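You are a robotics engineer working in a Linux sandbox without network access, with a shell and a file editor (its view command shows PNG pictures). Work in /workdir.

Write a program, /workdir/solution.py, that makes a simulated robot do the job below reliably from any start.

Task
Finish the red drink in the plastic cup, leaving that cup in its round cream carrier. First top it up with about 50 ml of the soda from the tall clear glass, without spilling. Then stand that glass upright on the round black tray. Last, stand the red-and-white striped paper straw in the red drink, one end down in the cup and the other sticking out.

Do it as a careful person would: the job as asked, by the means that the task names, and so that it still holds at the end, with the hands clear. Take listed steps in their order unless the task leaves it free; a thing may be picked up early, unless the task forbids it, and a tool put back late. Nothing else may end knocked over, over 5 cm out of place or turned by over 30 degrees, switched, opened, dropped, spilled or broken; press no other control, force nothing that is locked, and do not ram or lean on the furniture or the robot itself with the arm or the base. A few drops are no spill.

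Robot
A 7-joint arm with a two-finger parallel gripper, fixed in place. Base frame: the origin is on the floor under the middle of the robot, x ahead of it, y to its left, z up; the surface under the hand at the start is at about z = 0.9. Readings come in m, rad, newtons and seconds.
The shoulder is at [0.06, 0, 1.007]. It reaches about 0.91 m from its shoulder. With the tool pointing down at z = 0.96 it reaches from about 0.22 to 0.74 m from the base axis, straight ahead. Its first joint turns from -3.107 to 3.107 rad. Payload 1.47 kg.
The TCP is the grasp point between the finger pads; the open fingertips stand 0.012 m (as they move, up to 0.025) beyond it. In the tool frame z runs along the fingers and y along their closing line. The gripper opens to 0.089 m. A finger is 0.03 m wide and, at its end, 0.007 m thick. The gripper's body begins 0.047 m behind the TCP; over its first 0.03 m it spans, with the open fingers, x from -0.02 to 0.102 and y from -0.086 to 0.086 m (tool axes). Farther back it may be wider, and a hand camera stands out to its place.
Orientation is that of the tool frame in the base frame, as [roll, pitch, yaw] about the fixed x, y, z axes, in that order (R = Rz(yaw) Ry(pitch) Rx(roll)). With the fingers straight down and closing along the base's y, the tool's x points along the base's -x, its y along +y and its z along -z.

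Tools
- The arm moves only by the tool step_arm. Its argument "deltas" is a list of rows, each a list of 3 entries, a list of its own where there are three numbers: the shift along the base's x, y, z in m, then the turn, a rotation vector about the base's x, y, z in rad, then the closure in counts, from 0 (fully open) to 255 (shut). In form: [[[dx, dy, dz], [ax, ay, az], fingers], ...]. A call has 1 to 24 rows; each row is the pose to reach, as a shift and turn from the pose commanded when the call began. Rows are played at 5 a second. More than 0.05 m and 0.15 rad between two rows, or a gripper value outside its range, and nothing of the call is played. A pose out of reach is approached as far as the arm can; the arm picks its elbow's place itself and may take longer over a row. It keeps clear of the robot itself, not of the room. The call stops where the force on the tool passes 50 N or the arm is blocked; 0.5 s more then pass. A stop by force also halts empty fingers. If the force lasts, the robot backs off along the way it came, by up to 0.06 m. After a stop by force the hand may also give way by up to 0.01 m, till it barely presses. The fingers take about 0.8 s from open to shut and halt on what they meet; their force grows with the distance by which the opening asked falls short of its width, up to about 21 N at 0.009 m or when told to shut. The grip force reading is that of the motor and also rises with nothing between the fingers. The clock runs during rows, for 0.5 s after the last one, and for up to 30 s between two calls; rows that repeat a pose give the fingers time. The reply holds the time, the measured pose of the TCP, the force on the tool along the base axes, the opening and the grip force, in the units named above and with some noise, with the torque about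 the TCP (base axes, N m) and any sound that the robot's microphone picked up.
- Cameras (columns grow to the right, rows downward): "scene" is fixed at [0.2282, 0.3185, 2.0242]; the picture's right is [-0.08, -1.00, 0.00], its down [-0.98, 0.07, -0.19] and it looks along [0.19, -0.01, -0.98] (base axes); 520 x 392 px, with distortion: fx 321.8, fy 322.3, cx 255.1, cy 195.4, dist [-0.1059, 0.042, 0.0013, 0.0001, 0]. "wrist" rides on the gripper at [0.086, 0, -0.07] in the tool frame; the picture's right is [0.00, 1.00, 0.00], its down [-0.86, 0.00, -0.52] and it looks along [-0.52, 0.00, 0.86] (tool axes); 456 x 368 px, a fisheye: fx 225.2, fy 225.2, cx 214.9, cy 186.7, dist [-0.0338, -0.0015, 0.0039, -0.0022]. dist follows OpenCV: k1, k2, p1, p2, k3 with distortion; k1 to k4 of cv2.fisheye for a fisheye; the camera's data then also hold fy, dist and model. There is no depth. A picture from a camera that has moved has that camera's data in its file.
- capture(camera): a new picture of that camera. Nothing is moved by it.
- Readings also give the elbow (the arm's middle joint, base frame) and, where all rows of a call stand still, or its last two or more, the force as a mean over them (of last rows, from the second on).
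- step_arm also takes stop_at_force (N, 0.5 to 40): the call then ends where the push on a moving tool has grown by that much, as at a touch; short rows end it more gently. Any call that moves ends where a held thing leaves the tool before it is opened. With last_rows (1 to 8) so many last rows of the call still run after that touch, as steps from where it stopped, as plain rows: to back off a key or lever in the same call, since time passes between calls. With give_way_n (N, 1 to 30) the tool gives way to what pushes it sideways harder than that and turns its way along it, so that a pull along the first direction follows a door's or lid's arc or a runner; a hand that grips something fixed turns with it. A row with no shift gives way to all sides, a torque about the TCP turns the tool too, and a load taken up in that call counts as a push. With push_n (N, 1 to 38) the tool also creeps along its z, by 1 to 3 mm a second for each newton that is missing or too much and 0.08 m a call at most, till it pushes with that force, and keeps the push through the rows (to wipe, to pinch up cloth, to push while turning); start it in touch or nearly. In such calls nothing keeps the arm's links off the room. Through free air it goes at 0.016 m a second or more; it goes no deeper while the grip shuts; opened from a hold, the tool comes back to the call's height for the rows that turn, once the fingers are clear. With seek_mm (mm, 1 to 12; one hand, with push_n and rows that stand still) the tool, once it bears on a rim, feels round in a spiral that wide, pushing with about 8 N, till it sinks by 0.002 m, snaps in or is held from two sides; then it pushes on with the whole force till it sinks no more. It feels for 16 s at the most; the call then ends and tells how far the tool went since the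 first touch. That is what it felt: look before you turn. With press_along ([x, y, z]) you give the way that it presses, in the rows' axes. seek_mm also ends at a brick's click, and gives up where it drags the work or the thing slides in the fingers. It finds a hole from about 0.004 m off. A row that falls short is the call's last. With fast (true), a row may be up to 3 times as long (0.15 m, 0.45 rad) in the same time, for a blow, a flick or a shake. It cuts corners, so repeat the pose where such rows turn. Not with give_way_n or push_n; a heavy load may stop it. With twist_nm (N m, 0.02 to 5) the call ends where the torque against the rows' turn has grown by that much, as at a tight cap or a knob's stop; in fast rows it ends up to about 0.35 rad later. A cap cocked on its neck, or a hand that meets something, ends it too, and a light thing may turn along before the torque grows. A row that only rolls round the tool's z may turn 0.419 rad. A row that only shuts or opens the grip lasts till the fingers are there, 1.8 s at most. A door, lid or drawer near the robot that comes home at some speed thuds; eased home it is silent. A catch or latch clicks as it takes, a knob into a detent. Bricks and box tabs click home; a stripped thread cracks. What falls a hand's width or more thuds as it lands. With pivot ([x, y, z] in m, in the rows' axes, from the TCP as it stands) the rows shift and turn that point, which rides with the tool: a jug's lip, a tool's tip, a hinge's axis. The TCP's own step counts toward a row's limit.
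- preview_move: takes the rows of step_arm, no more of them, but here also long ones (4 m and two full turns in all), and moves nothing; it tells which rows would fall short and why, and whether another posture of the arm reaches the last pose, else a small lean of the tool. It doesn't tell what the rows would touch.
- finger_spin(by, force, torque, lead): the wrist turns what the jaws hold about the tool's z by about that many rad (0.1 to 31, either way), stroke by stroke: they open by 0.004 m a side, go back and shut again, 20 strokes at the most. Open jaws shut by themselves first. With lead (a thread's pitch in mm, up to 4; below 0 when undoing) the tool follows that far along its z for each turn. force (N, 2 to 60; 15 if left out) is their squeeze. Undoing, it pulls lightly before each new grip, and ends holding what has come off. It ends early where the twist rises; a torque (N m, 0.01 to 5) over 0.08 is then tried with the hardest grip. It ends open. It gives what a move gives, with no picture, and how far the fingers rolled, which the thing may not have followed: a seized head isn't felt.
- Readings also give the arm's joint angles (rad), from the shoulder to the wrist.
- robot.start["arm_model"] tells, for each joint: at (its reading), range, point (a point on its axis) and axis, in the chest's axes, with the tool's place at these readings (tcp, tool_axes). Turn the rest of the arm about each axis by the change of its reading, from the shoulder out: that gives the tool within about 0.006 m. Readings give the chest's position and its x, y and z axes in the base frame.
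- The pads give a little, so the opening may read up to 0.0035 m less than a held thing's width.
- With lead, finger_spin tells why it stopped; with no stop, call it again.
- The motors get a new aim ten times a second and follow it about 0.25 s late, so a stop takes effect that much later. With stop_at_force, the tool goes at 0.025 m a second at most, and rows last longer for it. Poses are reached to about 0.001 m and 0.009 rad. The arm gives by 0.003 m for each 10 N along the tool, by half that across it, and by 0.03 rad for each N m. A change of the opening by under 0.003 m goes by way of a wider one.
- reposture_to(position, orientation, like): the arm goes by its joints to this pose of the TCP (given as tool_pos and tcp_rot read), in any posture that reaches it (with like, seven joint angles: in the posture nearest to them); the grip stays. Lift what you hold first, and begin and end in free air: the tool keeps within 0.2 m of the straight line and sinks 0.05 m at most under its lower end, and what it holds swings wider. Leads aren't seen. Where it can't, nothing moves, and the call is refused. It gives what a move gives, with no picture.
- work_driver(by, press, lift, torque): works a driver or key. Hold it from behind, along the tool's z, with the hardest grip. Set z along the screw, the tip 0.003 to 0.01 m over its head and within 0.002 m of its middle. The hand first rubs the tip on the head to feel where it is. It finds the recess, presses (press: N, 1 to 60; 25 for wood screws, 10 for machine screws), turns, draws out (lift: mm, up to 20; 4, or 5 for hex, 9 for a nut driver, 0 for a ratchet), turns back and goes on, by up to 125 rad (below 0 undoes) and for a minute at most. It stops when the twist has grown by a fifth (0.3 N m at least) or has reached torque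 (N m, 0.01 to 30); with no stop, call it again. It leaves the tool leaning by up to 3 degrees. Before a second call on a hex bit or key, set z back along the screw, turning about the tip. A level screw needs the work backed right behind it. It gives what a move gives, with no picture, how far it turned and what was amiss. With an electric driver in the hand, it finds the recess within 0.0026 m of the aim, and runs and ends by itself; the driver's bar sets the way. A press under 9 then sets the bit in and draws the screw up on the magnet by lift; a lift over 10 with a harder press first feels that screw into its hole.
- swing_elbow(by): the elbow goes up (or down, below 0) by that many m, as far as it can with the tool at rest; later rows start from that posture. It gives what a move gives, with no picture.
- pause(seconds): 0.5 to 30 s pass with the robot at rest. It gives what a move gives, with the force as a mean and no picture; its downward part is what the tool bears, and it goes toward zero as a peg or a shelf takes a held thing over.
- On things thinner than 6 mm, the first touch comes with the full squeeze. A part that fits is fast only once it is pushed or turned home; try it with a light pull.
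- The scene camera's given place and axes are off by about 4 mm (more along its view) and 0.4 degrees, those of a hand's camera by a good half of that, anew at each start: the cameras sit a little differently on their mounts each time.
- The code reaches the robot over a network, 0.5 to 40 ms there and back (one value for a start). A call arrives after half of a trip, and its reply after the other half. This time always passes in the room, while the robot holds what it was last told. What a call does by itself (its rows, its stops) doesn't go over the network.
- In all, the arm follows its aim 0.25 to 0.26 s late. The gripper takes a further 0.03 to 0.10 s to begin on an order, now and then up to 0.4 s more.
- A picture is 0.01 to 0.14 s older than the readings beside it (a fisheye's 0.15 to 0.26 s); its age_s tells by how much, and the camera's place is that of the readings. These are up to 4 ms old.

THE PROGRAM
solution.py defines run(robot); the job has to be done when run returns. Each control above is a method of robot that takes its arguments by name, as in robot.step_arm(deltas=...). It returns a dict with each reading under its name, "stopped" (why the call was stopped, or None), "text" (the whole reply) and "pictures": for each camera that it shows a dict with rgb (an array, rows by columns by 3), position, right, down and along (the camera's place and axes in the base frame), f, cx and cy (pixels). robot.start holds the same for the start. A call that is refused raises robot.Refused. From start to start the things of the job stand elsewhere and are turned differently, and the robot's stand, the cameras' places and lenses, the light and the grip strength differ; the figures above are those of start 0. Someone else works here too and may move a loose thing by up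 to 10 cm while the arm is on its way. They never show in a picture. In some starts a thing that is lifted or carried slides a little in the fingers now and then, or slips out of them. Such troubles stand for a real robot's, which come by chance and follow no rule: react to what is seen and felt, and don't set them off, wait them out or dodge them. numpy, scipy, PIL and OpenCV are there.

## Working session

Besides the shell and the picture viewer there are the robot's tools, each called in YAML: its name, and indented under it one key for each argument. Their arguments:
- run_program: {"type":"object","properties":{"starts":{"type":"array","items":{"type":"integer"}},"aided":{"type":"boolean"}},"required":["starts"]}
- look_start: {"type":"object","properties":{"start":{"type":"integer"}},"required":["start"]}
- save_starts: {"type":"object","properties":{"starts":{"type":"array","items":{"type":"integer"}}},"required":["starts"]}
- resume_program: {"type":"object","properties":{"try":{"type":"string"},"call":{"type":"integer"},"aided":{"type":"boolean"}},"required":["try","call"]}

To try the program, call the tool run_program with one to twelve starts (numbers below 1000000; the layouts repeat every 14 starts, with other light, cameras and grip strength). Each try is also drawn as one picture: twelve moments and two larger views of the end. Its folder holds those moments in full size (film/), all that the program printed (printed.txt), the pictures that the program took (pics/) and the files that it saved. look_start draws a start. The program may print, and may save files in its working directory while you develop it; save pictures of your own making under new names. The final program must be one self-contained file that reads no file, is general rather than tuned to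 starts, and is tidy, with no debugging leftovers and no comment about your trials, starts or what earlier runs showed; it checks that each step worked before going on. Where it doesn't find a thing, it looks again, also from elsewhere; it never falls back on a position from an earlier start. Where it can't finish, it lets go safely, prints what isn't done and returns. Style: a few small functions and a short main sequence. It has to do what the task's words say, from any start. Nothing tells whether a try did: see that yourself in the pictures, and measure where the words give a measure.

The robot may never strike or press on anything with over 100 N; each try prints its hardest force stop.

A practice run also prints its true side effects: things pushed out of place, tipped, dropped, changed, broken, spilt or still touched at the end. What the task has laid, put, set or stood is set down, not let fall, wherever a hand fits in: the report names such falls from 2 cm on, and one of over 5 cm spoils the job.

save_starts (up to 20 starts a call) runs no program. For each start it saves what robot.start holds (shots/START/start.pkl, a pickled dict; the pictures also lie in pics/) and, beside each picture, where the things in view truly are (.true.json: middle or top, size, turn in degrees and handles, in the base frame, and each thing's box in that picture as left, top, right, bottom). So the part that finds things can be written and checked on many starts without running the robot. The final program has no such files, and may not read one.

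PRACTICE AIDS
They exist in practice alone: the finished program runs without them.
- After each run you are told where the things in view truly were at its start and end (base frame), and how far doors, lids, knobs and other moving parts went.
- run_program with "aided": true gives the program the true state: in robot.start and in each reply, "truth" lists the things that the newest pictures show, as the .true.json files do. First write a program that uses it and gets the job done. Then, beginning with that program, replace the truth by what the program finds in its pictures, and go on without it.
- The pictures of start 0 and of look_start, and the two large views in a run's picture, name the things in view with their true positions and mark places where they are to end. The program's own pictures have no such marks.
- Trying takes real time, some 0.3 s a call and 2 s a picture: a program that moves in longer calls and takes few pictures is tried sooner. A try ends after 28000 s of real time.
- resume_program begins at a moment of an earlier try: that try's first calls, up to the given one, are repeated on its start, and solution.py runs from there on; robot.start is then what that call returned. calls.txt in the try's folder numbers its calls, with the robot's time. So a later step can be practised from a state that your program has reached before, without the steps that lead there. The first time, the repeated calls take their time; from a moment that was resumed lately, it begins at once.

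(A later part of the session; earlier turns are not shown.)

```bash
cd /workdir && wc main.py && sed -n 1,330p main.py
```

```text
  876  4791 38929 main.py
"""Top up the red drink with soda, stand the glass on the tray, stand the straw in the drink."""
from contextlib import suppress
from itertools import cycle

import cv2
import numpy as np
from scipy.ndimage import gaussian_filter, gaussian_filter1d, map_coordinates
from scipy.optimize import minimize
from scipy.spatial.transform import Rotation

# The things, in m; *_RIM and *_FLOOR are heights in the base frame.
COUNTER = 0.9
GLASS_H, GLASS_R = 0.15, 0.0305
CUP_R, CUP_RIM, CUP_FLOOR = 0.044, COUNTER + 0.064, COUNTER - 0.04
TRAY_R, TRAY_RIM, TRAY_FLOOR = 0.175, COUNTER + 0.025, COUNTER + 0.005
STRAW_L, STRAW_R, STRIPE = 0.197, 0.003, 0.009
SODA_ML, NEWTON_PER_ML, ML_PER_RAD = 50.0, 0.00981, 550.0

# The robot. HAND: spheres (x, y, z, radius) round the open hand, in tool axes.
SHOULDER, MAST = np.array([0.06, 0.0, 0.0]), np.array([-0.10, 0.17, 0.0])
OPENING = 0.089
HAND = np.array([[0, 0.052, 0, 0.018], [0, -0.052, 0, 0.018], [0, 0.062, -0.045, 0.025],
                 [0, -0.062, -0.045, 0.025], [0, 0.03, -0.085, 0.042], [0, -0.03, -0.085, 0.042],
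                 [0, 0, -0.12, 0.056], [0, 0, -0.17, 0.052], [0, 0, -0.23, 0.055],
                 [0.086, 0, -0.075, 0.025]])
NARROW_HAND = np.vstack([HAND[:4] * [1, 0.6, 1, 1], HAND[4:]])
# Outline (y, z) of a finger's back while it holds the glass.
FINGER_BACK = [(0.039, 0.022), (0.043, 0.0), (0.05, -0.018), (0.06, -0.03), (0.073, -0.043),
               (0.075, -0.06), (0.06, -0.09)]

# The holds. A "dip" is how far the fingers point below the level; the "stub" is the straw's short end.
GLASS_DIP, GLASS_HOLD, GLASS_AHEAD, GLASS_LIFT = np.radians(13), 0.068, 0.004, 0.035
STRAW_STUB, STRAW_DEPTH, STANDING, LYING = 0.04, 0.022, np.radians(26), np.pi / 2
HIGH = COUNTER + 0.27
UP = np.array([0.0, 0.0, 1.0])


class Trouble(Exception):
    """A step did not work out."""


# ---------------------------------------------------------------- geometry

def level(angle):
    return np.stack([np.cos(angle), np.sin(angle), np.zeros_like(angle)], -1)


def turn(rotvec):
    return Rotation.from_rotvec(rotvec).as_matrix()


def rotvec(matrix):
    return Rotation.from_matrix(matrix).as_rotvec()


def wrap(angle):
    return (angle + np.pi) % (2 * np.pi) - np.pi


def at_height(point, z):
    return np.array([point[0], point[1], z])


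def apart(a, b):
    return np.linalg.norm((a - b)[..., :2], axis=-1)


def bearing(point):
    return np.arctan2(point[1] - SHOULDER[1], point[0] - SHOULDER[0])


def slant(p, R):
    """How far the hand's heading is turned from straight away from the shoulder."""
    x, y, _ = R[:, 0] + R[:, 2]
    return wrap(np.arctan2(y, x) - bearing(p))


def tool_axes(heading, dip):
    """Fingers along the heading and dipped, the camera's side up and ahead."""
    z = np.cos(dip) * level(heading) - np.sin(dip) * UP
    x = np.sin(dip) * level(heading) + np.cos(dip) * UP
    return np.column_stack([x, np.cross(z, x), z])


def grid(*axes):
    return np.stack(np.meshgrid(*axes), -1).reshape(-1, len(axes))


def circle(n):
    return level(np.linspace(0, 2 * np.pi, n, endpoint=False))


# ---------------------------------------------------------------- the arm

class Chain:
    """The arm's kinematics, to judge poses before going there."""

    def __init__(self, start):
        model, axes = start["arm_model"], np.array(start["chest axes"]).T
        self.zero, (self.low, self.high) = np.array(model["at"]), np.array(model["range"]).T
        self.points = np.array(model["point"] + [model["tcp"]]) @ axes.T + start["chest position"]
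        self.axes = np.array(model["axis"]) @ axes.T
        self.tool = axes @ np.array(model["tool_axes"]).T

    def forward(self, q):
        R, points, axes = np.eye(3), [self.points[0]], []
        for i, step in enumerate(turn(self.axes * (q - self.zero)[:, None])):
            axes.append(R @ self.axes[i])
            R = R @ step
            points.append(points[-1] + R @ (self.points[i + 1] - self.points[i]))
        return np.array(points), np.array(axes), R @ self.tool

    def posture(self, p, R):
        """Joint angles with the elbow on top, or None if the pose is out of reach."""
        swing = slant(p, R)
        flat = np.sign(swing) * np.hypot(R[0, 2], R[1, 2])
        q = np.array([bearing(p) - 0.3 * flat, 0.3, 0, 1.9, 1.7 * flat, 1.2, -0.5 * swing - 1.8 * flat])
        for _ in range(40):
            points, axes, now = self.forward(q)
            error = np.r_[p - points[7], 0.3 * rotvec(R @ now.T)]
            if np.linalg.norm(error) < 5e-4:
                return q
            J = np.vstack([np.cross(axes, points[7] - points[:7]).T, 0.3 * axes.T])
            J[:, 2] = 0
            step = J.T @ np.linalg.solve(J @ J.T + 1e-4 * np.eye(6), error)
            q = np.clip(q + step * min(1, 0.4 / np.abs(step).max()), self.low, self.high)
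        return None

    def within_reach(self, p, R):
        """The point itself, or drawn in toward the shoulder as far as need be."""
        for point in p - np.outer(np.arange(0, 0.2, 0.02), level(bearing(p))):
            q = self.posture(point, R)
            if q is not None and q[3] > 0.3:
                return point
        return p

    def ease(self, p, R, obstacles, hand):
        """Up to 1 for a pose with room to spare, below 0 for one that is impossible."""
        q = self.posture(p, R)
        if q is None:
            return -9.0
        points = self.forward(q)[0]
        centres = np.vstack([p + hand[:, :3] @ R.T, np.linspace(points[3], points[4], 6)])
        radii = np.r_[hand[:, 3], np.linspace(0.1, 0.07, 6)]
        gaps = [np.hypot(np.maximum(apart(centres, spot) - radius, 0), np.maximum(centres[:, 2] - top, 0))
                for spot, radius, top in obstacles + [(MAST, 0.03, 9.0)]]
        joint_room = min((q - self.low).min(), (self.high - q).min(), abs(q[5]) - 0.2, q[3] - 0.4)
        return min(1.0, (np.array(gaps) - radii).min() / 0.025, joint_room / 0.4)


class Arm:
    """Moves to absolute poses, grips, weighs and takes pictures."""

    def __init__(self, robot):
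        self.robot, self.state, self.chain = robot, robot.start, Chain(robot.start)
        self.aim, self.closure = self.pose(), 0

    def pose(self):
        return np.array(self.state["tool_pos"]), Rotation.from_euler("xyz", self.state["tcp_rot"]).as_matrix()

    def width(self):
        return self.state["grip_width"]

    def play(self, poses, **options):
        """One call of up to 24 rows; returns why it stopped early, if it did."""
        p0, R0 = self.aim
        rows = [[(p - p0).tolist(), rotvec(R @ R0.T).tolist(), self.closure] for p, R in poses]
        self.state = self.robot.step_arm(deltas=rows, **options)
        (p, R), (goal, axes) = self.pose(), poses[-1]
        short = np.linalg.norm(p - goal) > 0.012 or np.linalg.norm(rotvec(R @ axes.T)) > 0.07
        stop = self.state["stopped"] or ("it fell short" if short else None)
        self.aim = (p, R) if stop else (goal, axes)
        return stop

    def follow(self, poses):
        for i in range(0, len(poses), 24):
            stop = self.play(poses[i:i + 24])
            if stop:
                raise Trouble(f"the arm stopped: {stop}")

    def way(self, p, R, pace=0.025):
        """A smooth way to a pose that swings round the shoulder rather than across it."""
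        p0, R0 = self.aim
        swing = bearing(p) - bearing(p0)
        back = turn(-swing * UP)
        shift, twist = back @ (p - SHOULDER) - (p0 - SHOULDER), rotvec(back @ R @ R0.T)
        length = np.linalg.norm(shift) + abs(swing) * max(apart(p, SHOULDER), apart(p0, SHOULDER))
        n = int(np.ceil(1.6 * max(length / pace, (abs(swing) + np.linalg.norm(twist)) / 0.12) - 0.01))
        return [(SHOULDER + turn(t * swing * UP) @ (p0 - SHOULDER + t * shift),
                 turn(t * swing * UP) @ turn(t * twist) @ R0)
                for t in (1 - np.cos(np.linspace(0, np.pi, n + 1))) / 2]

    def move(self, p, R, pace=0.025):
        self.follow(self.way(p, R, pace)[1:])

    def shift(self, by, pace=0.015):
        self.move(self.aim[0] + by, self.aim[1], pace)

    def rise(self, z):
        p, R = self.aim
        if p[2] < z - 0.005:
            self.move(self.chain.within_reach(at_height(p, z), R), R)

    def fly(self, p, R):
        """With an empty hand: pass high over everything, take the planned posture and come down."""
        self.rise(HIGH)
        over = self.chain.within_reach(at_height(p, max(p[2], HIGH)), R)
        q = self.chain.posture(over, R)
        if q is None:
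            raise Trouble("a pose is out of reach")
        if np.abs(q - self.state["joint angles"]).max() > 0.6:
            with suppress(self.robot.Refused):
                angles = Rotation.from_matrix(R).as_euler("xyz")
                self.state = self.robot.reposture_to(position=over.tolist(), orientation=angles.tolist(),
                                                     like=q.tolist())
                self.aim = self.pose()
        self.move(over, R)
        self.move(p, R)

    def touch_down(self, depth, force):
        """Sink slowly until something bears on the tool; tells whether it did."""
        p, R = self.aim
        poses = [(p - d * UP, R) for d in np.arange(0.001, depth, 0.001)]
        return any(self.play(poses[i:i + 24], stop_at_force=force) for i in range(0, len(poses), 24))

    def grip(self, opening):
        self.closure = int(round(255 * (1 - opening / OPENING)))
        self.play([self.aim] * 2)

    def weigh(self, seconds):
        """The load on the tool in N, as a mean over that time."""
        parts = int(np.ceil(seconds / 30))
        return -np.mean([self.robot.pause(seconds=seconds / parts)["mean force"][2] for _ in range(parts)])

    def wait(self, seconds):
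        self.state = self.robot.pause(seconds=seconds)

    def look(self, camera="wrist"):
        self.wait(0.5)
        return View(self.robot.capture(camera=camera)["pictures"][camera])


# ---------------------------------------------------------------- seeing

class View:
    """A picture (logarithm of its colours) and the way into it from the base frame."""

    def __init__(self, picture):
        self.image = np.log(picture["rgb"].astype(np.float32) + 10)
        self.position = np.array(picture["position"])
        self.axes = np.array([picture["right"], picture["down"], picture["along"]])
        self.focal, self.centre = [picture["f"], picture["fy"]], [picture["cx"], picture["cy"]]
        self.dist, self.fisheye = picture["dist"], picture["model"] == "fisheye"

    def pixels(self, points):
        x, y, z = np.moveaxis((points - self.position) @ self.axes.T, -1, 0)
        k = self.dist
        if self.fisheye:
            r = np.hypot(x, y) + 1e-9
            angle = np.arctan2(r, z)
            scale = angle * np.polyval([k[3], k[2], k[1], k[0], 1], np.minimum(angle, 1.4) ** 2) / r
            u, v = x * scale, y * scale
        else:
            x, y = x / z, y / z
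            r2 = x * x + y * y
            scale = np.polyval([k[4], k[1], k[0], 1], r2)
            u = x * scale + 2 * k[2] * x * y + k[3] * (r2 + 2 * x * x)
            v = y * scale + 2 * k[3] * x * y + k[2] * (r2 + 2 * y * y)
        return np.stack([u, v], -1) * self.focal + self.centre

    def sample(self, layer, points):
        return map_coordinates(layer, np.moveaxis(self.pixels(points), -1, 0)[::-1], order=1)


class Plan:
    """A view redrawn from above for one height: the whole reach, or closely round a spot."""

    def __init__(self, view, z, near, cell):
        middle, half = (np.array([0.4, 0.05]), 0.8) if near is None else (near, 0.2)
        steps = np.arange(-half, half, cell)
        x, y = np.meshgrid(middle[0] + steps, middle[1] + steps)
        self.points, self.cell = np.dstack([x, y, np.full_like(x, z)]), cell
        uv = view.pixels(self.points).astype(np.float32)
        self.seen = ((uv > 1) & (uv < np.array(view.image.shape[1::-1]) - 2)).all(2)
        self.image = cv2.remap(view.image, uv, None, cv2.INTER_CUBIC, borderMode=cv2.BORDER_REPLICATE)
        self.grey = self.image.mean(2)

    def beside(self, layer, offset):
        matrix = np.c_[np.eye(2), offset[:2] / self.cell]
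        return cv2.warpAffine(layer, matrix, layer.shape[::-1], flags=cv2.INTER_LINEAR | cv2.WARP_INVERSE_MAP,
                              borderMode=cv2.BORDER_REPLICATE)

    def blur(self, layer, size):
        return cv2.GaussianBlur(layer, (0, 0), size / self.cell)

    def best(self, score, least):
        """Index of the best cell within the arm's reach, or None if none scores enough."""
        reach = apart(self.points, SHOULDER)
        score = np.where(self.seen & (reach > 0.17) & (reach < 0.95), score, -9)
        index = np.unravel_index(score.argmax(), score.shape)
        return index if score[index] >= least else None

    def spot(self, score, least):
        index = self.best(score, least)
        return index and at_height(self.points[index], 0.0)


def find_cup(view, near=None):
    """The middle of a red disc."""
    plan = Plan(view, CUP_RIM - 0.027, near, 0.003 if near is None else 0.001)
    red = np.clip((plan.image[..., 0] - plan.image[..., 1] - 0.5) / 0.8, 0, 1)
    score = np.mean([plan.beside(red, 0.015 * u) - plan.beside(red, 0.052 * u) for u in circle(16)], 0)
    spot = plan.spot(score, 0.5)
    if spot is None:
        return None
    return at_height(plan.points[(red > 0.6) & (apart(plan.points, spot) < 0.06)].mean(0), 0.0)


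def find_glass(view, near=None):
    """The middle of a thin dark ring at the rim's height, with plain counter round it."""
    plan = Plan(view, COUNTER + GLASS_H, near, 0.0015 if near is None else 0.001)
    blue, score = plan.image[..., 2].copy(), 0
    for u in circle(32)[:16]:
        flanks = [np.maximum(plan.beside(blue, 0.0035 * v), plan.beside(blue, 0.006 * v)) for v in (u, -u)]
        line = np.clip((np.minimum(*flanks) - blue) / 0.15, -0.5, 1)
        score = score + (plan.beside(line, GLASS_R * u) + plan.beside(line, -GLASS_R * u)) / 32
    busy = np.clip(np.abs(plan.blur(plan.grey, 0.002) - plan.blur(plan.grey, 0.005)) / 0.05, 0, 1)
    score -= 0.5 * np.mean([plan.beside(busy, 0.05 * u) for u in circle(16)], 0)
    return plan.spot(plan.blur(score, 0.0008), 0.3)
```

```bash
cd /workdir && sed -n 330,700p main.py
```

```text
def find_tray(view):
    """The middle of a dark disc of the tray's size."""
    plan = Plan(view, TRAY_RIM - 0.005, None, 0.004)
    rings = [[plan.beside(plan.grey, (TRAY_R + d) * u) for u in circle(32)] for d in (0.012, -0.01, -0.055)]
    score = np.clip((np.array(rings[0]) - np.maximum(rings[1], rings[2])) / 0.5, -0.3, 1).mean(0)
    return plan.spot(plan.blur(score, 0.004), 0.43)


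def redness(image):
    return image @ np.float32([1, -2, 1])


def find_straw(view, near=None):
    """Middle and direction (x, y, angle) of a thin red line of the straw's length on something plain."""
    plan = Plan(view, COUNTER + STRAW_R, near, 0.003 if near is None else 0.0015)
    red, half = plan.blur(redness(plan.image), 0.002), int(STRAW_L / 2 / plan.cell)
    directions, scores = circle(120)[:60], []
    for u in directions:
        across = 0.01 * np.cross(UP, u)
        flanks = plan.beside(red, across), plan.beside(red, -across)
        greys = plan.beside(plan.grey, 1.4 * across), plan.beside(plan.grey, -1.4 * across)
        line = red - (flanks[0] + flanks[1]) / 2 - np.abs(flanks[0] - flanks[1]) / 2
        plain = plan.seen & (np.abs(greys[0] - greys[1]) < 0.4) & (np.minimum(*greys) > 3.3)
        kernel = np.zeros((2 * half + 1,) * 2, np.float32)
        kernel[tuple(np.rint(half + np.outer(u[1::-1], np.arange(-half, half + 1))).astype(int))] = 1
        scores.append(cv2.filter2D(np.clip(line / 0.08, -0.5, 1) * plain, -1, kernel / kernel.sum()))
    index = plan.best(np.max(scores, 0), 0.55)
    return index and trace_straw(view, plan.points[index], directions[np.argmax([s[index] for s in scores])])


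def trace_straw(view, middle, along):
    """Refine a straw's line and its ends."""
    s, t, across = np.arange(-0.13, 0.13, 0.001), np.arange(-0.012, 0.0121, 0.0005), np.cross(UP, along)
    strip = view.sample(redness(view.image), middle + s[:, None, None] * along + t[:, None] * across)
    strip = gaussian_filter(strip - np.median(strip, 1, keepdims=True), (3, 2))
    core = np.abs(s) < 0.07
    slope, offset = np.polyfit(s[core], t[strip[core].argmax(1)], 1)
    profile = map_coordinates(strip, [np.arange(len(s)), (slope * s + offset - t[0]) / 0.0005], order=1)
    profile = np.minimum(profile, 0.7 * np.median(profile[core]))
    centre = s[np.convolve(profile, np.ones(int(STRAW_L / 0.001) + 4), "same").argmax()]
    x, y, _ = middle + centre * along + (slope * centre + offset) * across
    return np.array([x, y, np.arctan2(along[1], along[0]) + slope])


def rim_in_view(view, rim):
    """Whether a thin dark ring runs where the rim of the standing glass should be."""
    grey, u, steps = gaussian_filter(view.image.mean(2), 0.8), circle(72), np.arange(-0.009, 0.0091, 0.001)
    points = rim + grid(steps, steps, [-0.003, 0, 0.003])[:, None] + GLASS_R * u
    across = np.cross(np.cross(UP, u), points - view.position)
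    across *= 0.003 / np.linalg.norm(across, axis=-1, keepdims=True)
    flank = np.minimum(view.sample(grey, points + across), view.sample(grey, points - across))
    score = np.clip((flank - view.sample(grey, points)) / 0.15, -0.5, 1).mean(1).max()
    return score > 0.3


def fit_rim(view, R, rim, drop, lean):
    """Fit the rim of the glass in the fingers, up to `drop` under `rim`; R: axes ahead, left and up.

    Returns the rim's shift along those axes and its forward lean, or None if no rim is there."""
    grey = view.image.mean(2)
    dark = np.clip(gaussian_filter(grey, 5) - gaussian_filter(grey, 1.2), -0.3, 0.5)
    ring, scale = GLASS_R * circle(72), np.array([1, 1, 1, 20])

    def score(v):
        x, y, z, a = (np.atleast_2d(v) * scale).T[..., None]
        local = np.stack([x + ring[:, 0] * np.cos(a), y + ring[:, 1], z - ring[:, 0] * np.sin(a)], -1)
        return view.sample(dark, rim + local @ R.T).mean(1) - np.abs(z[:, 0])

    seeds = grid(np.linspace(-0.01, 0.01, 11), np.linspace(-0.006, 0.006, 7), np.arange(0.006, -drop, -0.0015),
                 np.arange(-lean, lean + 0.01, 0.04) / 20)
    fits = [minimize(lambda v: -score(v)[0], seed, method="Nelder-Mead", bounds=np.c_[seed - 0.004, seed + 0.004],
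                     options=dict(initial_simplex=seed + 0.001 * np.eye(5, 4), xatol=3e-5))
            for seed in seeds[np.argsort(-score(seeds))[:4]]]
    fit = min(fits, key=lambda f: f.fun)
    return fit.x * scale if -fit.fun > 0.12 else None


def drink_in_view(view, cup):
    """Whether the red drink lies where the cup is taken to be."""
    points = at_height(cup, CUP_RIM - 0.027) + 0.018 * circle(24)
    points = points[np.linalg.norm(view.pixels(points) - view.centre, axis=1) < 0.9 * view.focal[0]]
    return len(points) == 0 or np.mean(view.sample(view.image[..., 0] - view.image[..., 1], points) > 0.4) > 0.6


def stripes(view, origins, directions, s, leeway):
    """Of many lines, the one with the most evenly spaced red stripes: its index, their strength and their end."""
    red = view.sample(view.image[..., 0] - view.image[..., 1], origins[:, None] + s[:, None] * directions[:, None])
    waves = np.clip(red - gaussian_filter1d(red, 0.004 / (s[1] - s[0])), -0.3, 0.3)
    carriers = np.exp(2j * np.pi * s[:, None] / (STRIPE * np.arange(1 - leeway, 1 + leeway, 0.01)))
    spectra = waves @ carriers / len(s)
    line, k = np.unravel_index(np.abs(spectra).argmax(), spectra.shape)
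    strength = abs(spectra[line, k])
    match = waves[line] * np.real(carriers[:, k] / spectra[line, k]) * strength
    return line, strength, s[np.cumsum(match - 0.06).argmax()]


def fit_straw(view, p, R):
    """Side offset, angle and stub of a straw that runs between the fingertips of that pose, or None."""
    sides, angles = grid(np.arange(-0.012, 0.0121, 0.001), np.radians(np.arange(-60, 46, 1.5))).T
    origins = p + STRAW_DEPTH * R[:, 2] + np.outer(sides, R[:, 1])
    directions = np.outer(np.cos(angles), R[:, 0]) - np.outer(np.sin(angles), R[:, 2])
    line, strength, end = stripes(view, origins, directions, np.arange(-0.1, 0.075, 0.0005), 0.25)
    return (sides[line], angles[line], end) if strength > 0.03 else None


def straw_in_cup(view, cup):
    """Whether a striped straw rises out of the cup at its rim, to whichever side."""
    places, turns, leans = grid(np.radians(np.arange(0, 360, 3)), np.radians(np.arange(-24, 25, 6)),
                                np.radians([18, 24, 30, 36])).T
    origins = at_height(cup, CUP_RIM) + (CUP_R - 0.008) * level(places)
    directions = np.sin(leans)[:, None] * level(places + turns) + np.outer(np.cos(leans), UP)
    return stripes(view, origins, directions, np.arange(0, 0.072, 0.001), 0.1)[1] > 0.06


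# ---------------------------------------------------------------- finding and planning

class Job:
    """What is known of the things and how far the work has come."""

    def __init__(self, robot):
        self.arm = Arm(robot)
        self.cup = self.tray = self.glass = self.straw = None
        self.hold = self.full_weight = self.pinch = self.straw_home = None
        self.side, self.lookouts = 1, cycle((-0.6, 0.7, 0.0, 1.1, -0.3, 0.35))

    def obstacles(self, *names):
        """Upright cylinders: middle, radius and top."""
        things = dict(cup=(self.cup, CUP_R, CUP_RIM), tray=(self.tray, TRAY_R, TRAY_RIM),
                      glass=(self.glass, GLASS_R + 0.003, TRAY_FLOOR + GLASS_H))
        return [things[name] for name in names]

    def choose(self, poses_for, headings, obstacles, hand=HAND):
        """The heading whose poses have most room, earlier ones preferred, and that room."""
        things = self.obstacles(*obstacles)
        rooms = [min(self.arm.chain.ease(p, R, things, hand) for p, R in poses_for(h)) for h in headings]
        best = int(np.argmax(np.array(rooms) - 0.01 * np.arange(len(rooms))))
        return headings[best], rooms[best]

    def highest_on_way(self, p, R, margin, obstacles):
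        """The top of the highest thing that the TCP passes within that margin on its way to a pose."""
        way = np.array([point for point, _ in self.arm.way(p, R)])
        return max([COUNTER] + [top for spot, radius, top in self.obstacles(*obstacles)
                                if apart(way, spot).min() < radius + margin])


def slants(spot, *sides):
    """Headings for coming at a spot slantwise, where the wrist is high and free to roll."""
    return bearing(spot) + np.outer(sides, np.radians([50, 43, 57, 36, 64, 29, 72, 22, 80, 15])).ravel()


def search(job, finder, name):
    """Look for a thing with both cameras, with the arm in one place after another."""
    for _ in range(6):
        angle = next(job.lookouts)
        job.arm.fly(at_height(SHOULDER + 0.45 * level(angle), HIGH + 0.08), tool_axes(angle + 0.3, np.radians(70)))
        for camera in ("scene", "wrist"):
            found = finder(job.arm.look(camera))
            if found is not None:
                return found
    raise Trouble(f"the {name} is nowhere to be seen")


def look_closely(job, finder, spot, name):
    """Find a thing exactly with the hand's camera over it, following it if it has been moved."""
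    if spot is None:
        spot = search(job, finder, name)
    for _ in range(4):
        for dip in np.radians([55, 42, 30]):
            poses = lambda h: [(at_height(spot - 0.05 * level(h), HIGH), tool_axes(h, dip))]
            heading, room = job.choose(poses, slants(spot, job.side, -job.side), [])
            if room > 0.3:
                break
        job.arm.fly(*poses(heading)[0])
        seen, spot = spot, finder(job.arm.look(), spot)
        if spot is None:
            spot = search(job, finder, name)
        elif apart(seen, spot) < 0.03:
            return spot
    raise Trouble(f"the {name} cannot be made out from close by")


def survey(job):
    """Find roughly where the things are."""
    view = job.arm.look("scene")
    job.cup, job.tray, job.glass, job.straw = find_cup(view), find_tray(view), find_glass(view), find_straw(view)
    if job.tray is None:
        job.tray = search(job, find_tray, "tray")


# ---------------------------------------------------------------- the glass

class Hold:
    """Where the glass sits in the fingers: its rim ahead of and above the TCP, and the hand's dip."""

    def __init__(self):
        self.rim, self.dip, self.bias = np.array([GLASS_AHEAD, 0, GLASS_HOLD]), GLASS_DIP, np.zeros(4)

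    def measure(self, arm, view, drop=0.006, lean=0.0):
        p, R = arm.pose()
        R = R @ tool_axes(0, self.dip).T
        return fit_rim(view, R, p + R @ self.rim, drop, lean)

    def update(self, arm):
        """Follow any sliding of the glass in the fingers; returns the view used."""
        view = arm.look()
        if arm.width() < 0.05:
            raise Trouble("the glass has left the fingers")
        fit = self.measure(arm, view, drop=self.rim[2] - 0.01, lean=0.16)
        change = np.zeros(4) if fit is None else (fit - self.bias) * [1, 0, 1, 1]
        if np.linalg.norm(change[:3]) > 0.003 or abs(change[3]) > 0.04:
            self.rim = turn([0, -change[3], 0]) @ (self.rim + change[:3])
            self.dip -= change[3]
        return view

    def pose(self, foot, heading):
        """The tool's pose that has the glass upright with its foot there."""
        return foot + GLASS_H * UP - turn(heading * UP) @ self.rim, tool_axes(heading, self.dip)

    def pour_pose(self, cup, heading, side, tilt):
        """The glass tilted toward the cup, its lip as low over the cup's middle as there is room for."""
        toward, roll = level(heading - side * np.pi / 2), turn(side * tilt * level(heading))
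        R = roll @ tool_axes(heading, self.dip)
        lip = roll @ (turn(heading * UP) @ self.rim + GLASS_R * toward)
        p = cup - np.interp(tilt, [0, 0.95], [0.085, 0.009]) * toward - lip
        wall = p + lip - np.outer(np.linspace(0, GLASS_H, 16), roll @ UP)
        finger = p + np.array([[x, side * y, z] for x in (-0.017, 0, 0.017) for y, z in FINGER_BACK]) @ R.T
        hull = np.vstack([wall, finger])
        floor = np.interp(apart(hull, cup), [CUP_R + 0.007, CUP_R + 0.025], [CUP_RIM + 0.011, COUNTER + 0.025])
        return p + UP * max((floor - hull[:, 2]).max(), COUNTER + GLASS_LIFT - wall[-1, 2]), R


def stand_off(heading):
    return -0.15 * level(heading) + 0.06 * UP


def stand_heading(job, spot, side):
    """The best heading for taking or leaving the glass at a spot, and its room."""
    def poses(heading):
        p, R = Hold().pose(at_height(spot, COUNTER), heading)
        return [(p + share * stand_off(heading), R) for share in (0, 0.5, 1)]
    return job.choose(poses, slants(spot, side), ["cup", "tray"])


def pour_heading(job, side):
    poses = lambda heading: [Hold().pour_pose(job.cup, heading, side, tilt) for tilt in (0, 1.45)]
    return job.choose(poses, slants(job.cup, side), ["tray"])


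def choose_side(job):
    """The hand keeps to one side of the glass from taking it to leaving it."""
    def room(side):
        plans = stand_heading(job, job.glass, side), pour_heading(job, side), stand_heading(job, job.tray, side)
        return min(room for _, room in plans)
    job.side = 1 if room(1) > room(-1) - 0.2 else -1


def glass_stands(job, p, R, floor):
    """Whether the glass stands upright in its place, seen from that pose or else from higher up."""
    for lift in (0.0, 0.09):
        job.arm.move(p + lift * UP, R)
        if rim_in_view(job.arm.look(), at_height(job.glass, floor + GLASS_H)):
            return True
    return False


def take_glass(job):
    """Close in on the glass by short steps, looking before each, then grip and lift it."""
    arm, hold = job.arm, Hold()
    job.glass = look_closely(job, find_glass, job.glass, "glass")
    choose_side(job)
    heading, room = stand_heading(job, job.glass, job.side)
    if room < 0:
        raise Trouble("there is no room for the hand at the glass")
    p, R = hold.pose(at_height(job.glass, COUNTER), heading)
    arm.fly(p + stand_off(heading), R)
    for share in (1.0, 0.8, 0.6, 0.42, 0.24):
        if not glass_stands(job, p + share * stand_off(heading), R, COUNTER):
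            raise Trouble("the glass has been moved")
    arm.move(p, R, pace=0.012)
    arm.grip(0)
    hold.bias = hold.measure(arm, arm.look())
    if hold.bias is None or np.abs(hold.bias[:2]).max() > 0.01 or not 0.055 < arm.width() < 0.068:
        raise Trouble("the glass is not gripped well")
    job.hold = hold
    arm.shift(GLASS_LIFT * UP, pace=0.01)
    hold.update(arm)
    if arm.weigh(1) < 1.5:
        raise Trouble("the glass has not come up with the hand")


def carry_glass(job, spot, heading):
    """Carry the glass upright to a spot, a little above whatever lies on the way."""
    arm, hold = job.arm, job.hold
    height = job.highest_on_way(*hold.pose(spot, heading), 0.055, ["cup", "tray"]) + GLASS_LIFT
    p, R = hold.pose(at_height(spot, height), heading)
    arm.rise(p[2])
    arm.move(at_height(p, arm.aim[0][2]), R)
    hold.update(arm)


def set_glass_down(job, spot, floor):
    """Stand the held glass at a spot and draw the hand away; tells whether it stays upright."""
    arm, hold = job.arm, job.hold
    heading = stand_heading(job, spot, job.side)[0]
    carry_glass(job, spot, heading)
    arm.move(*hold.pose(at_height(spot, floor + 0.015), heading), pace=0.008)
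    if not arm.touch_down(0.04, 3.0):
        raise Trouble("the glass finds nothing to stand on")
    arm.grip(OPENING)
    job.hold, job.glass = None, spot
    arm.shift(0.55 * stand_off(heading))
    return glass_stands(job, *arm.aim, floor)


class Pour:
    """Tilts the held glass over the cup and tells by its weight how much has run out."""

    def __init__(self, job):
        self.job, self.heading, self.tilt = job, pour_heading(job, job.side)[0], 0.0

    def pose(self, tilt):
        return self.job.hold.pour_pose(self.job.cup, self.heading, self.job.side, tilt)

    def tilt_to(self, goal, step):
        angles = np.linspace(self.tilt, goal, int(abs(goal - self.tilt) / step) + 2)
        self.job.arm.move(*self.pose(self.tilt), pace=0.002)
        self.tilt = goal
        self.job.arm.follow([self.pose(angle) for angle in angles[1:]])

    def tilt_on(self, by):
        """Tilt a little more, too slowly to slosh, if the glass still sits well."""
        hold = self.job.hold
        hold.update(self.job.arm)
        if hold.rim[2] < 0.038 or abs(hold.dip - GLASS_DIP) > 0.25:
            raise Trouble("the glass has slid too far to pour from")
        if self.tilt > 1.6:
            raise Trouble("no more soda comes out")
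        self.tilt_to(self.tilt + by, 0.004)

    def poured(self, seconds):
        return (self.job.full_weight - self.job.arm.weigh(seconds)) / NEWTON_PER_ML

    def run(self, before):
        """Feel for the tilt at which the soda starts to run, then close in on the amount."""
        self.job.hold.update(self.job.arm)
        self.tilt_to(np.radians(55), 0.05)
        if not drink_in_view(self.job.hold.update(self.job.arm), self.job.cup):
            raise Trouble("the cup is not under the glass")
        enough = min(before + 12, SODA_ML - 5)
        while self.poured(6) < enough or self.poured(20) < enough:
            self.tilt_on(np.radians(2.5 if before < 10 else 1.0))
        while (missing := SODA_ML - self.poured(90)) > 5:
            self.tilt_on((missing - 1 if missing > 12 else 4) / ML_PER_RAD)
            self.job.arm.wait(6)


def top_up(job):
    arm = job.arm
    job.cup = look_closely(job, find_cup, job.cup, "cup")
    take_glass(job)
    pour = Pour(job)
    carry_glass(job, pour.pose(0)[0], pour.heading)
    arm.move(*pour.pose(0), pace=0.01)
    if job.full_weight is None:
        job.full_weight, poured = arm.weigh(120), 0.0
    else:
        poured = pour.poured(90)
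    if poured < SODA_ML - 7:
        try:
```

```bash
cd /workdir && sed -n 700,1200p main.py; cat dbg.py; cat mk.sh
```

```text
        try:
            pour.run(poured)
        finally:
            pour.tilt_to(0.0, 0.05)
        job.hold.update(arm)
        poured = pour.poured(60)
    print(f"about {poured:.0f} ml of soda poured")
    if poured < SODA_ML - 11:
        raise Trouble("too little soda has come out")


def glass_to_tray(job):
    arm = job.arm
    if job.hold is None:
        take_glass(job)
    for _ in range(4):
        seen = find_tray(arm.look("scene"))
        job.tray = job.tray if seen is None else seen
        if apart(arm.aim[0], job.tray) < 0.03:
            break
        carry_glass(job, job.tray, stand_heading(job, job.tray, job.side)[0])
    if not set_glass_down(job, job.tray, TRAY_FLOOR):
        raise Trouble("the glass is not seen upright on the tray")


# ---------------------------------------------------------------- the straw

def straw_pose(middle, heading, lean, angle=0.0, stub=STRAW_STUB):
    """The tool's pose that has the straw's middle there and its stub leaning toward the heading."""
    R = tool_axes(heading, lean + angle)
    return middle + (STRAW_L / 2 - stub) * tool_axes(heading, lean)[:, 0] - STRAW_DEPTH * R[:, 2], R


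def plan_pinch(job, middle):
    """Heading and angle for a pinch near an end of the straw, with the fingers as upright as the reach allows."""
    ends = sorted(job.straw[2] + np.array([0, np.pi]), key=lambda h: abs(wrap(h - bearing(middle))))
    for obstacles in (["cup", "glass", "tray"], ["cup", "glass"]):
        for angle in np.radians([0, 15, -15, 30, -30]):
            poses = lambda h: [straw_pose(middle + lift * UP, h, LYING, angle) for lift in (0, 0.04)]
            heading, room = job.choose(poses, ends, obstacles, NARROW_HAND)
            if room > 0.1:
                return heading, angle
    raise Trouble("there is no room for the hand at the straw")


def check_pinch(job):
    """Measure how the straw sits in the fingers, and insist that it sits square."""
    arm = job.arm
    fit = fit_straw(arm.look(), *arm.pose())
    if not 0.003 < arm.width() < 0.01:
        raise Trouble("the straw is not in the fingers")
    job.pinch = fit[1:] if fit else job.pinch
    if abs(job.pinch[0]) > np.radians(11) or abs(job.pinch[1] - STRAW_STUB) > 0.022:
        raise Trouble("the straw does not sit square in the fingers")


def take_straw(job):
    arm = job.arm
    job.straw = look_closely(job, find_straw, job.straw, "straw")
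    middle = at_height(job.straw, COUNTER + STRAW_R)
    heading, angle = plan_pinch(job, middle)
    p, R = straw_pose(middle, heading, LYING, angle)
    arm.grip(0.03)
    arm.fly(p + 0.04 * UP, R)
    fit = fit_straw(arm.look(), p, R)
    if fit is None or abs(fit[2] - STRAW_STUB) > 0.02:
        raise Trouble("the straw has been moved")
    arm.shift(fit[0] * R[:, 1])
    if not arm.touch_down(0.05, 3.0):
        raise Trouble("the fingers do not find the counter")
    arm.shift(0.001 * UP)
    arm.grip(0.001)
    job.pinch, job.straw_home = (angle, STRAW_STUB), job.straw_home or (middle, heading)
    arm.shift(0.04 * UP, pace=0.01)
    check_pinch(job)


def carry_straw(job, middle, heading):
    """Carry the straw level and low, so that it falls softly if it slips, but over all that is in the way."""
    arm = job.arm
    p, R = straw_pose(middle, heading, LYING, *job.pinch)
    height = max(job.highest_on_way(p, R, 0.19, ["glass"]), CUP_RIM) + 0.055
    arm.rise(height)
    way = arm.way(p, R)
    halfway = at_height(way[len(way) // 2][0], height)
    half_turned = tool_axes(bearing(halfway) + (slant(*arm.aim) + slant(p, R)) / 2, LYING + job.pinch[0])
    arm.move(arm.chain.within_reach(halfway, half_turned), half_turned)
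    arm.move(at_height(p, height), R)


def lay_straw_back(job):
    middle, heading = job.straw_home
    poses = lambda h: [straw_pose(middle + 0.03 * UP, h, LYING, *job.pinch)]
    heading = job.choose(poses, [heading, heading + np.pi], ["cup", "glass", "tray"], NARROW_HAND)[0]
    carry_straw(job, middle, heading)
    job.arm.move(*poses(heading)[0])
    job.arm.touch_down(0.045, 3.0)
    job.arm.grip(0.03)
    job.straw = middle


def standing_pose(job, heading, out, pinch=()):
    """The straw aslant in the cup with its end just off the bottom, or drawn `out` along itself."""
    end = at_height(job.cup - 0.016 * level(heading), CUP_FLOOR + 0.007)
    return straw_pose(end + (STRAW_L / 2 + out) * tool_axes(heading, STANDING)[:, 0], heading, STANDING, *pinch)


def straw_stands(job, heading):
    job.arm.fly(at_height(job.cup - 0.06 * level(heading), COUNTER + 0.19), tool_axes(heading, np.radians(30)))
    view = job.arm.look()
    job.arm.rise(HIGH)
    return straw_in_cup(view, job.cup)


def straw_to_cup(job):
    arm = job.arm
    job.cup = look_closely(job, find_cup, job.cup, "cup")
    poses = lambda h: [standing_pose(job, h, out) for out in (0, 0.135)]
    heading = job.choose(poses, slants(job.cup, 1, -1), ["tray", "glass"])[0]
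    if job.straw_home and straw_stands(job, heading):
        return
    take_straw(job)
    carry_straw(job, job.cup - 0.18 * level(bearing(job.cup)), heading)
    for out, pace in ((0.135, 0.02), (0.12, 0.01), (0.0, 0.01)):
        check_pinch(job)
        arm.move(*standing_pose(job, heading, out, job.pinch), pace)
    check_pinch(job)
    arm.grip(0.03)
    job.pinch, job.straw = None, job.cup
    arm.shift(-0.06 * arm.aim[1][:, 2])
    arm.grip(OPENING)
    if not straw_stands(job, heading):
        raise Trouble("the straw does not stand in the cup")


# ---------------------------------------------------------------- the sequence

def let_go(job):
    """Put whatever is in the hand back where it came from, and lift the hand clear."""
    arm = job.arm
    if job.hold and arm.width() > 0.05:
        set_glass_down(job, job.glass, COUNTER)
    elif job.pinch and arm.width() > 0.003:
        if apart(arm.aim[0], job.cup) < 0.08:
            arm.rise(COUNTER + 0.24)
        lay_straw_back(job)
    elif job.pinch:
        job.straw = arm.aim[0]
    elif arm.width() > 0.04:
        arm.grip(OPENING)
    job.hold = job.pinch = None
    arm.rise(HIGH)
    arm.grip(OPENING)


def attempt(job, step):
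    """Do a step, starting it afresh after trouble; tells whether it worked."""
    for _ in range(8):
        try:
            step(job)
            return True
        except (Trouble, job.arm.robot.Refused) as trouble:
            print(f"{step.__name__}: {trouble}")
            with suppress(Trouble, job.arm.robot.Refused):
                let_go(job)
    return False


def run(robot):
    job = Job(robot)
    steps = [(survey, "find the things"), (top_up, "top up the drink"),
             (glass_to_tray, "stand the glass on the tray"), (straw_to_cup, "stand the straw in the drink")]
    for i, (step, _) in enumerate(steps):
        if not attempt(job, step):
            print("not done:", "; ".join(what for _, what in steps[i:]))
            return
    print("done")


# ======== dev hooks
np.set_printoptions(precision=3,suppress=True,linewidth=200)
import sys as _sys
_T={}
def _who(n=2):
    f=_sys._getframe(n); names=[]
    while f and f.f_code.co_name!='run':
        if f.f_code.co_name not in ('follow','move','shift','play','_play','<genexpr>','<lambda>','_look','_w'): names.append(f.f_code.co_name)
        f=f.f_back
    return '/'.join(names[:2][::-1])
_p=Arm.play
def _play(self,poses,**o):
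    r=_p(self,poses,**o); s=self.state
    F=np.array(s['ft_force'])
    if r or np.abs(F[:2]).max()>2 or F[2]>2 or F[2]<-6: print(' !play',s['time'],_who(),r,'F',F,'p',s['tool_pos'],'w',s['grip_width'])
    return r
Arm.play=_play
class _R:
    def __init__(s,r): s._r=r; s.n=0
    def __getattr__(s,k):
        a=getattr(s._r,k)
        if k in('start','Refused'): return a
        def f(**kw):
            s.n+=1; r=a(**kw)
            if k=='capture':
                _T.clear(); _T.update({t['name']:t for t in r.get('truth',[])})
            if k=='reposture_to': print(' repost',r['time'],np.array(r['joint angles']),'like',np.array(kw['like']),r['stopped'])
            return r
        return f
_l=Arm.look
def _look(self,camera='wrist'):
    v=_l(self,camera); s=self.state
    tt=' '.join(f"{n[-5:]}{_T[n]['centre']}t{_T[n]['tilt']}" for n in ('tall glass','paper straw') if n in _T)
    print(f" look#{self.robot.n} {s['time']} {_who()} {camera} p{s['tool_pos']} q{np.round(s['joint angles'],1)} w{s['grip_width']} {tt}")
    return v
Arm.look=_look
def _wrapf(name):
    f=globals()[name]
    def _w(*a,**k):
        _best[0]=9; r=f(*a,**k); print('   ',name,'->',r,('sc %.2f'%-_best[0]) if name=='fit_rim' else ''); return r
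    globals()[name]=_w
_mz=minimize
_best=[9]
def minimize(*a,**k):
    r=_mz(*a,**k); _best[0]=min(_best[0],r.fun); return r
for _n in ('drink_in_view','find_cup','find_glass','find_tray','find_straw','fit_rim','stripes','fit_straw','plan_pinch'): _wrapf(_n)
_wg=Arm.weigh
def _weigh(self,t):
    r=_wg(self,t); print(f'    weigh {t} {r:.3f}'); return r
Arm.weigh=_weigh
_run=run
def run(robot):
    import io,contextlib
    buf=io.StringIO()
    try:
        with contextlib.redirect_stdout(buf): _run(_R(robot))
    finally:
        open('log.txt','w').write(buf.getvalue())
        print('\n'.join(l[:150] for l in buf.getvalue().split('\n') if l and l[0]!=' '))

sed 's/^    return score > 0.3$/    print("    rim %.2f" % score); return score > 0.3/' main.py | cat - dbg.py "$@" > solution.py
```

```bash
cd /workdir && ./mk.sh && python3 -c "import ast;ast.parse(open('solution.py').read())" && tail -5 solution.py
```

```text
        with contextlib.redirect_stdout(buf): _run(_R(robot))
    finally:
        open('log.txt','w').write(buf.getvalue())
        print('\n'.join(l[:150] for l in buf.getvalue().split('\n') if l and l[0]!=' '))
```

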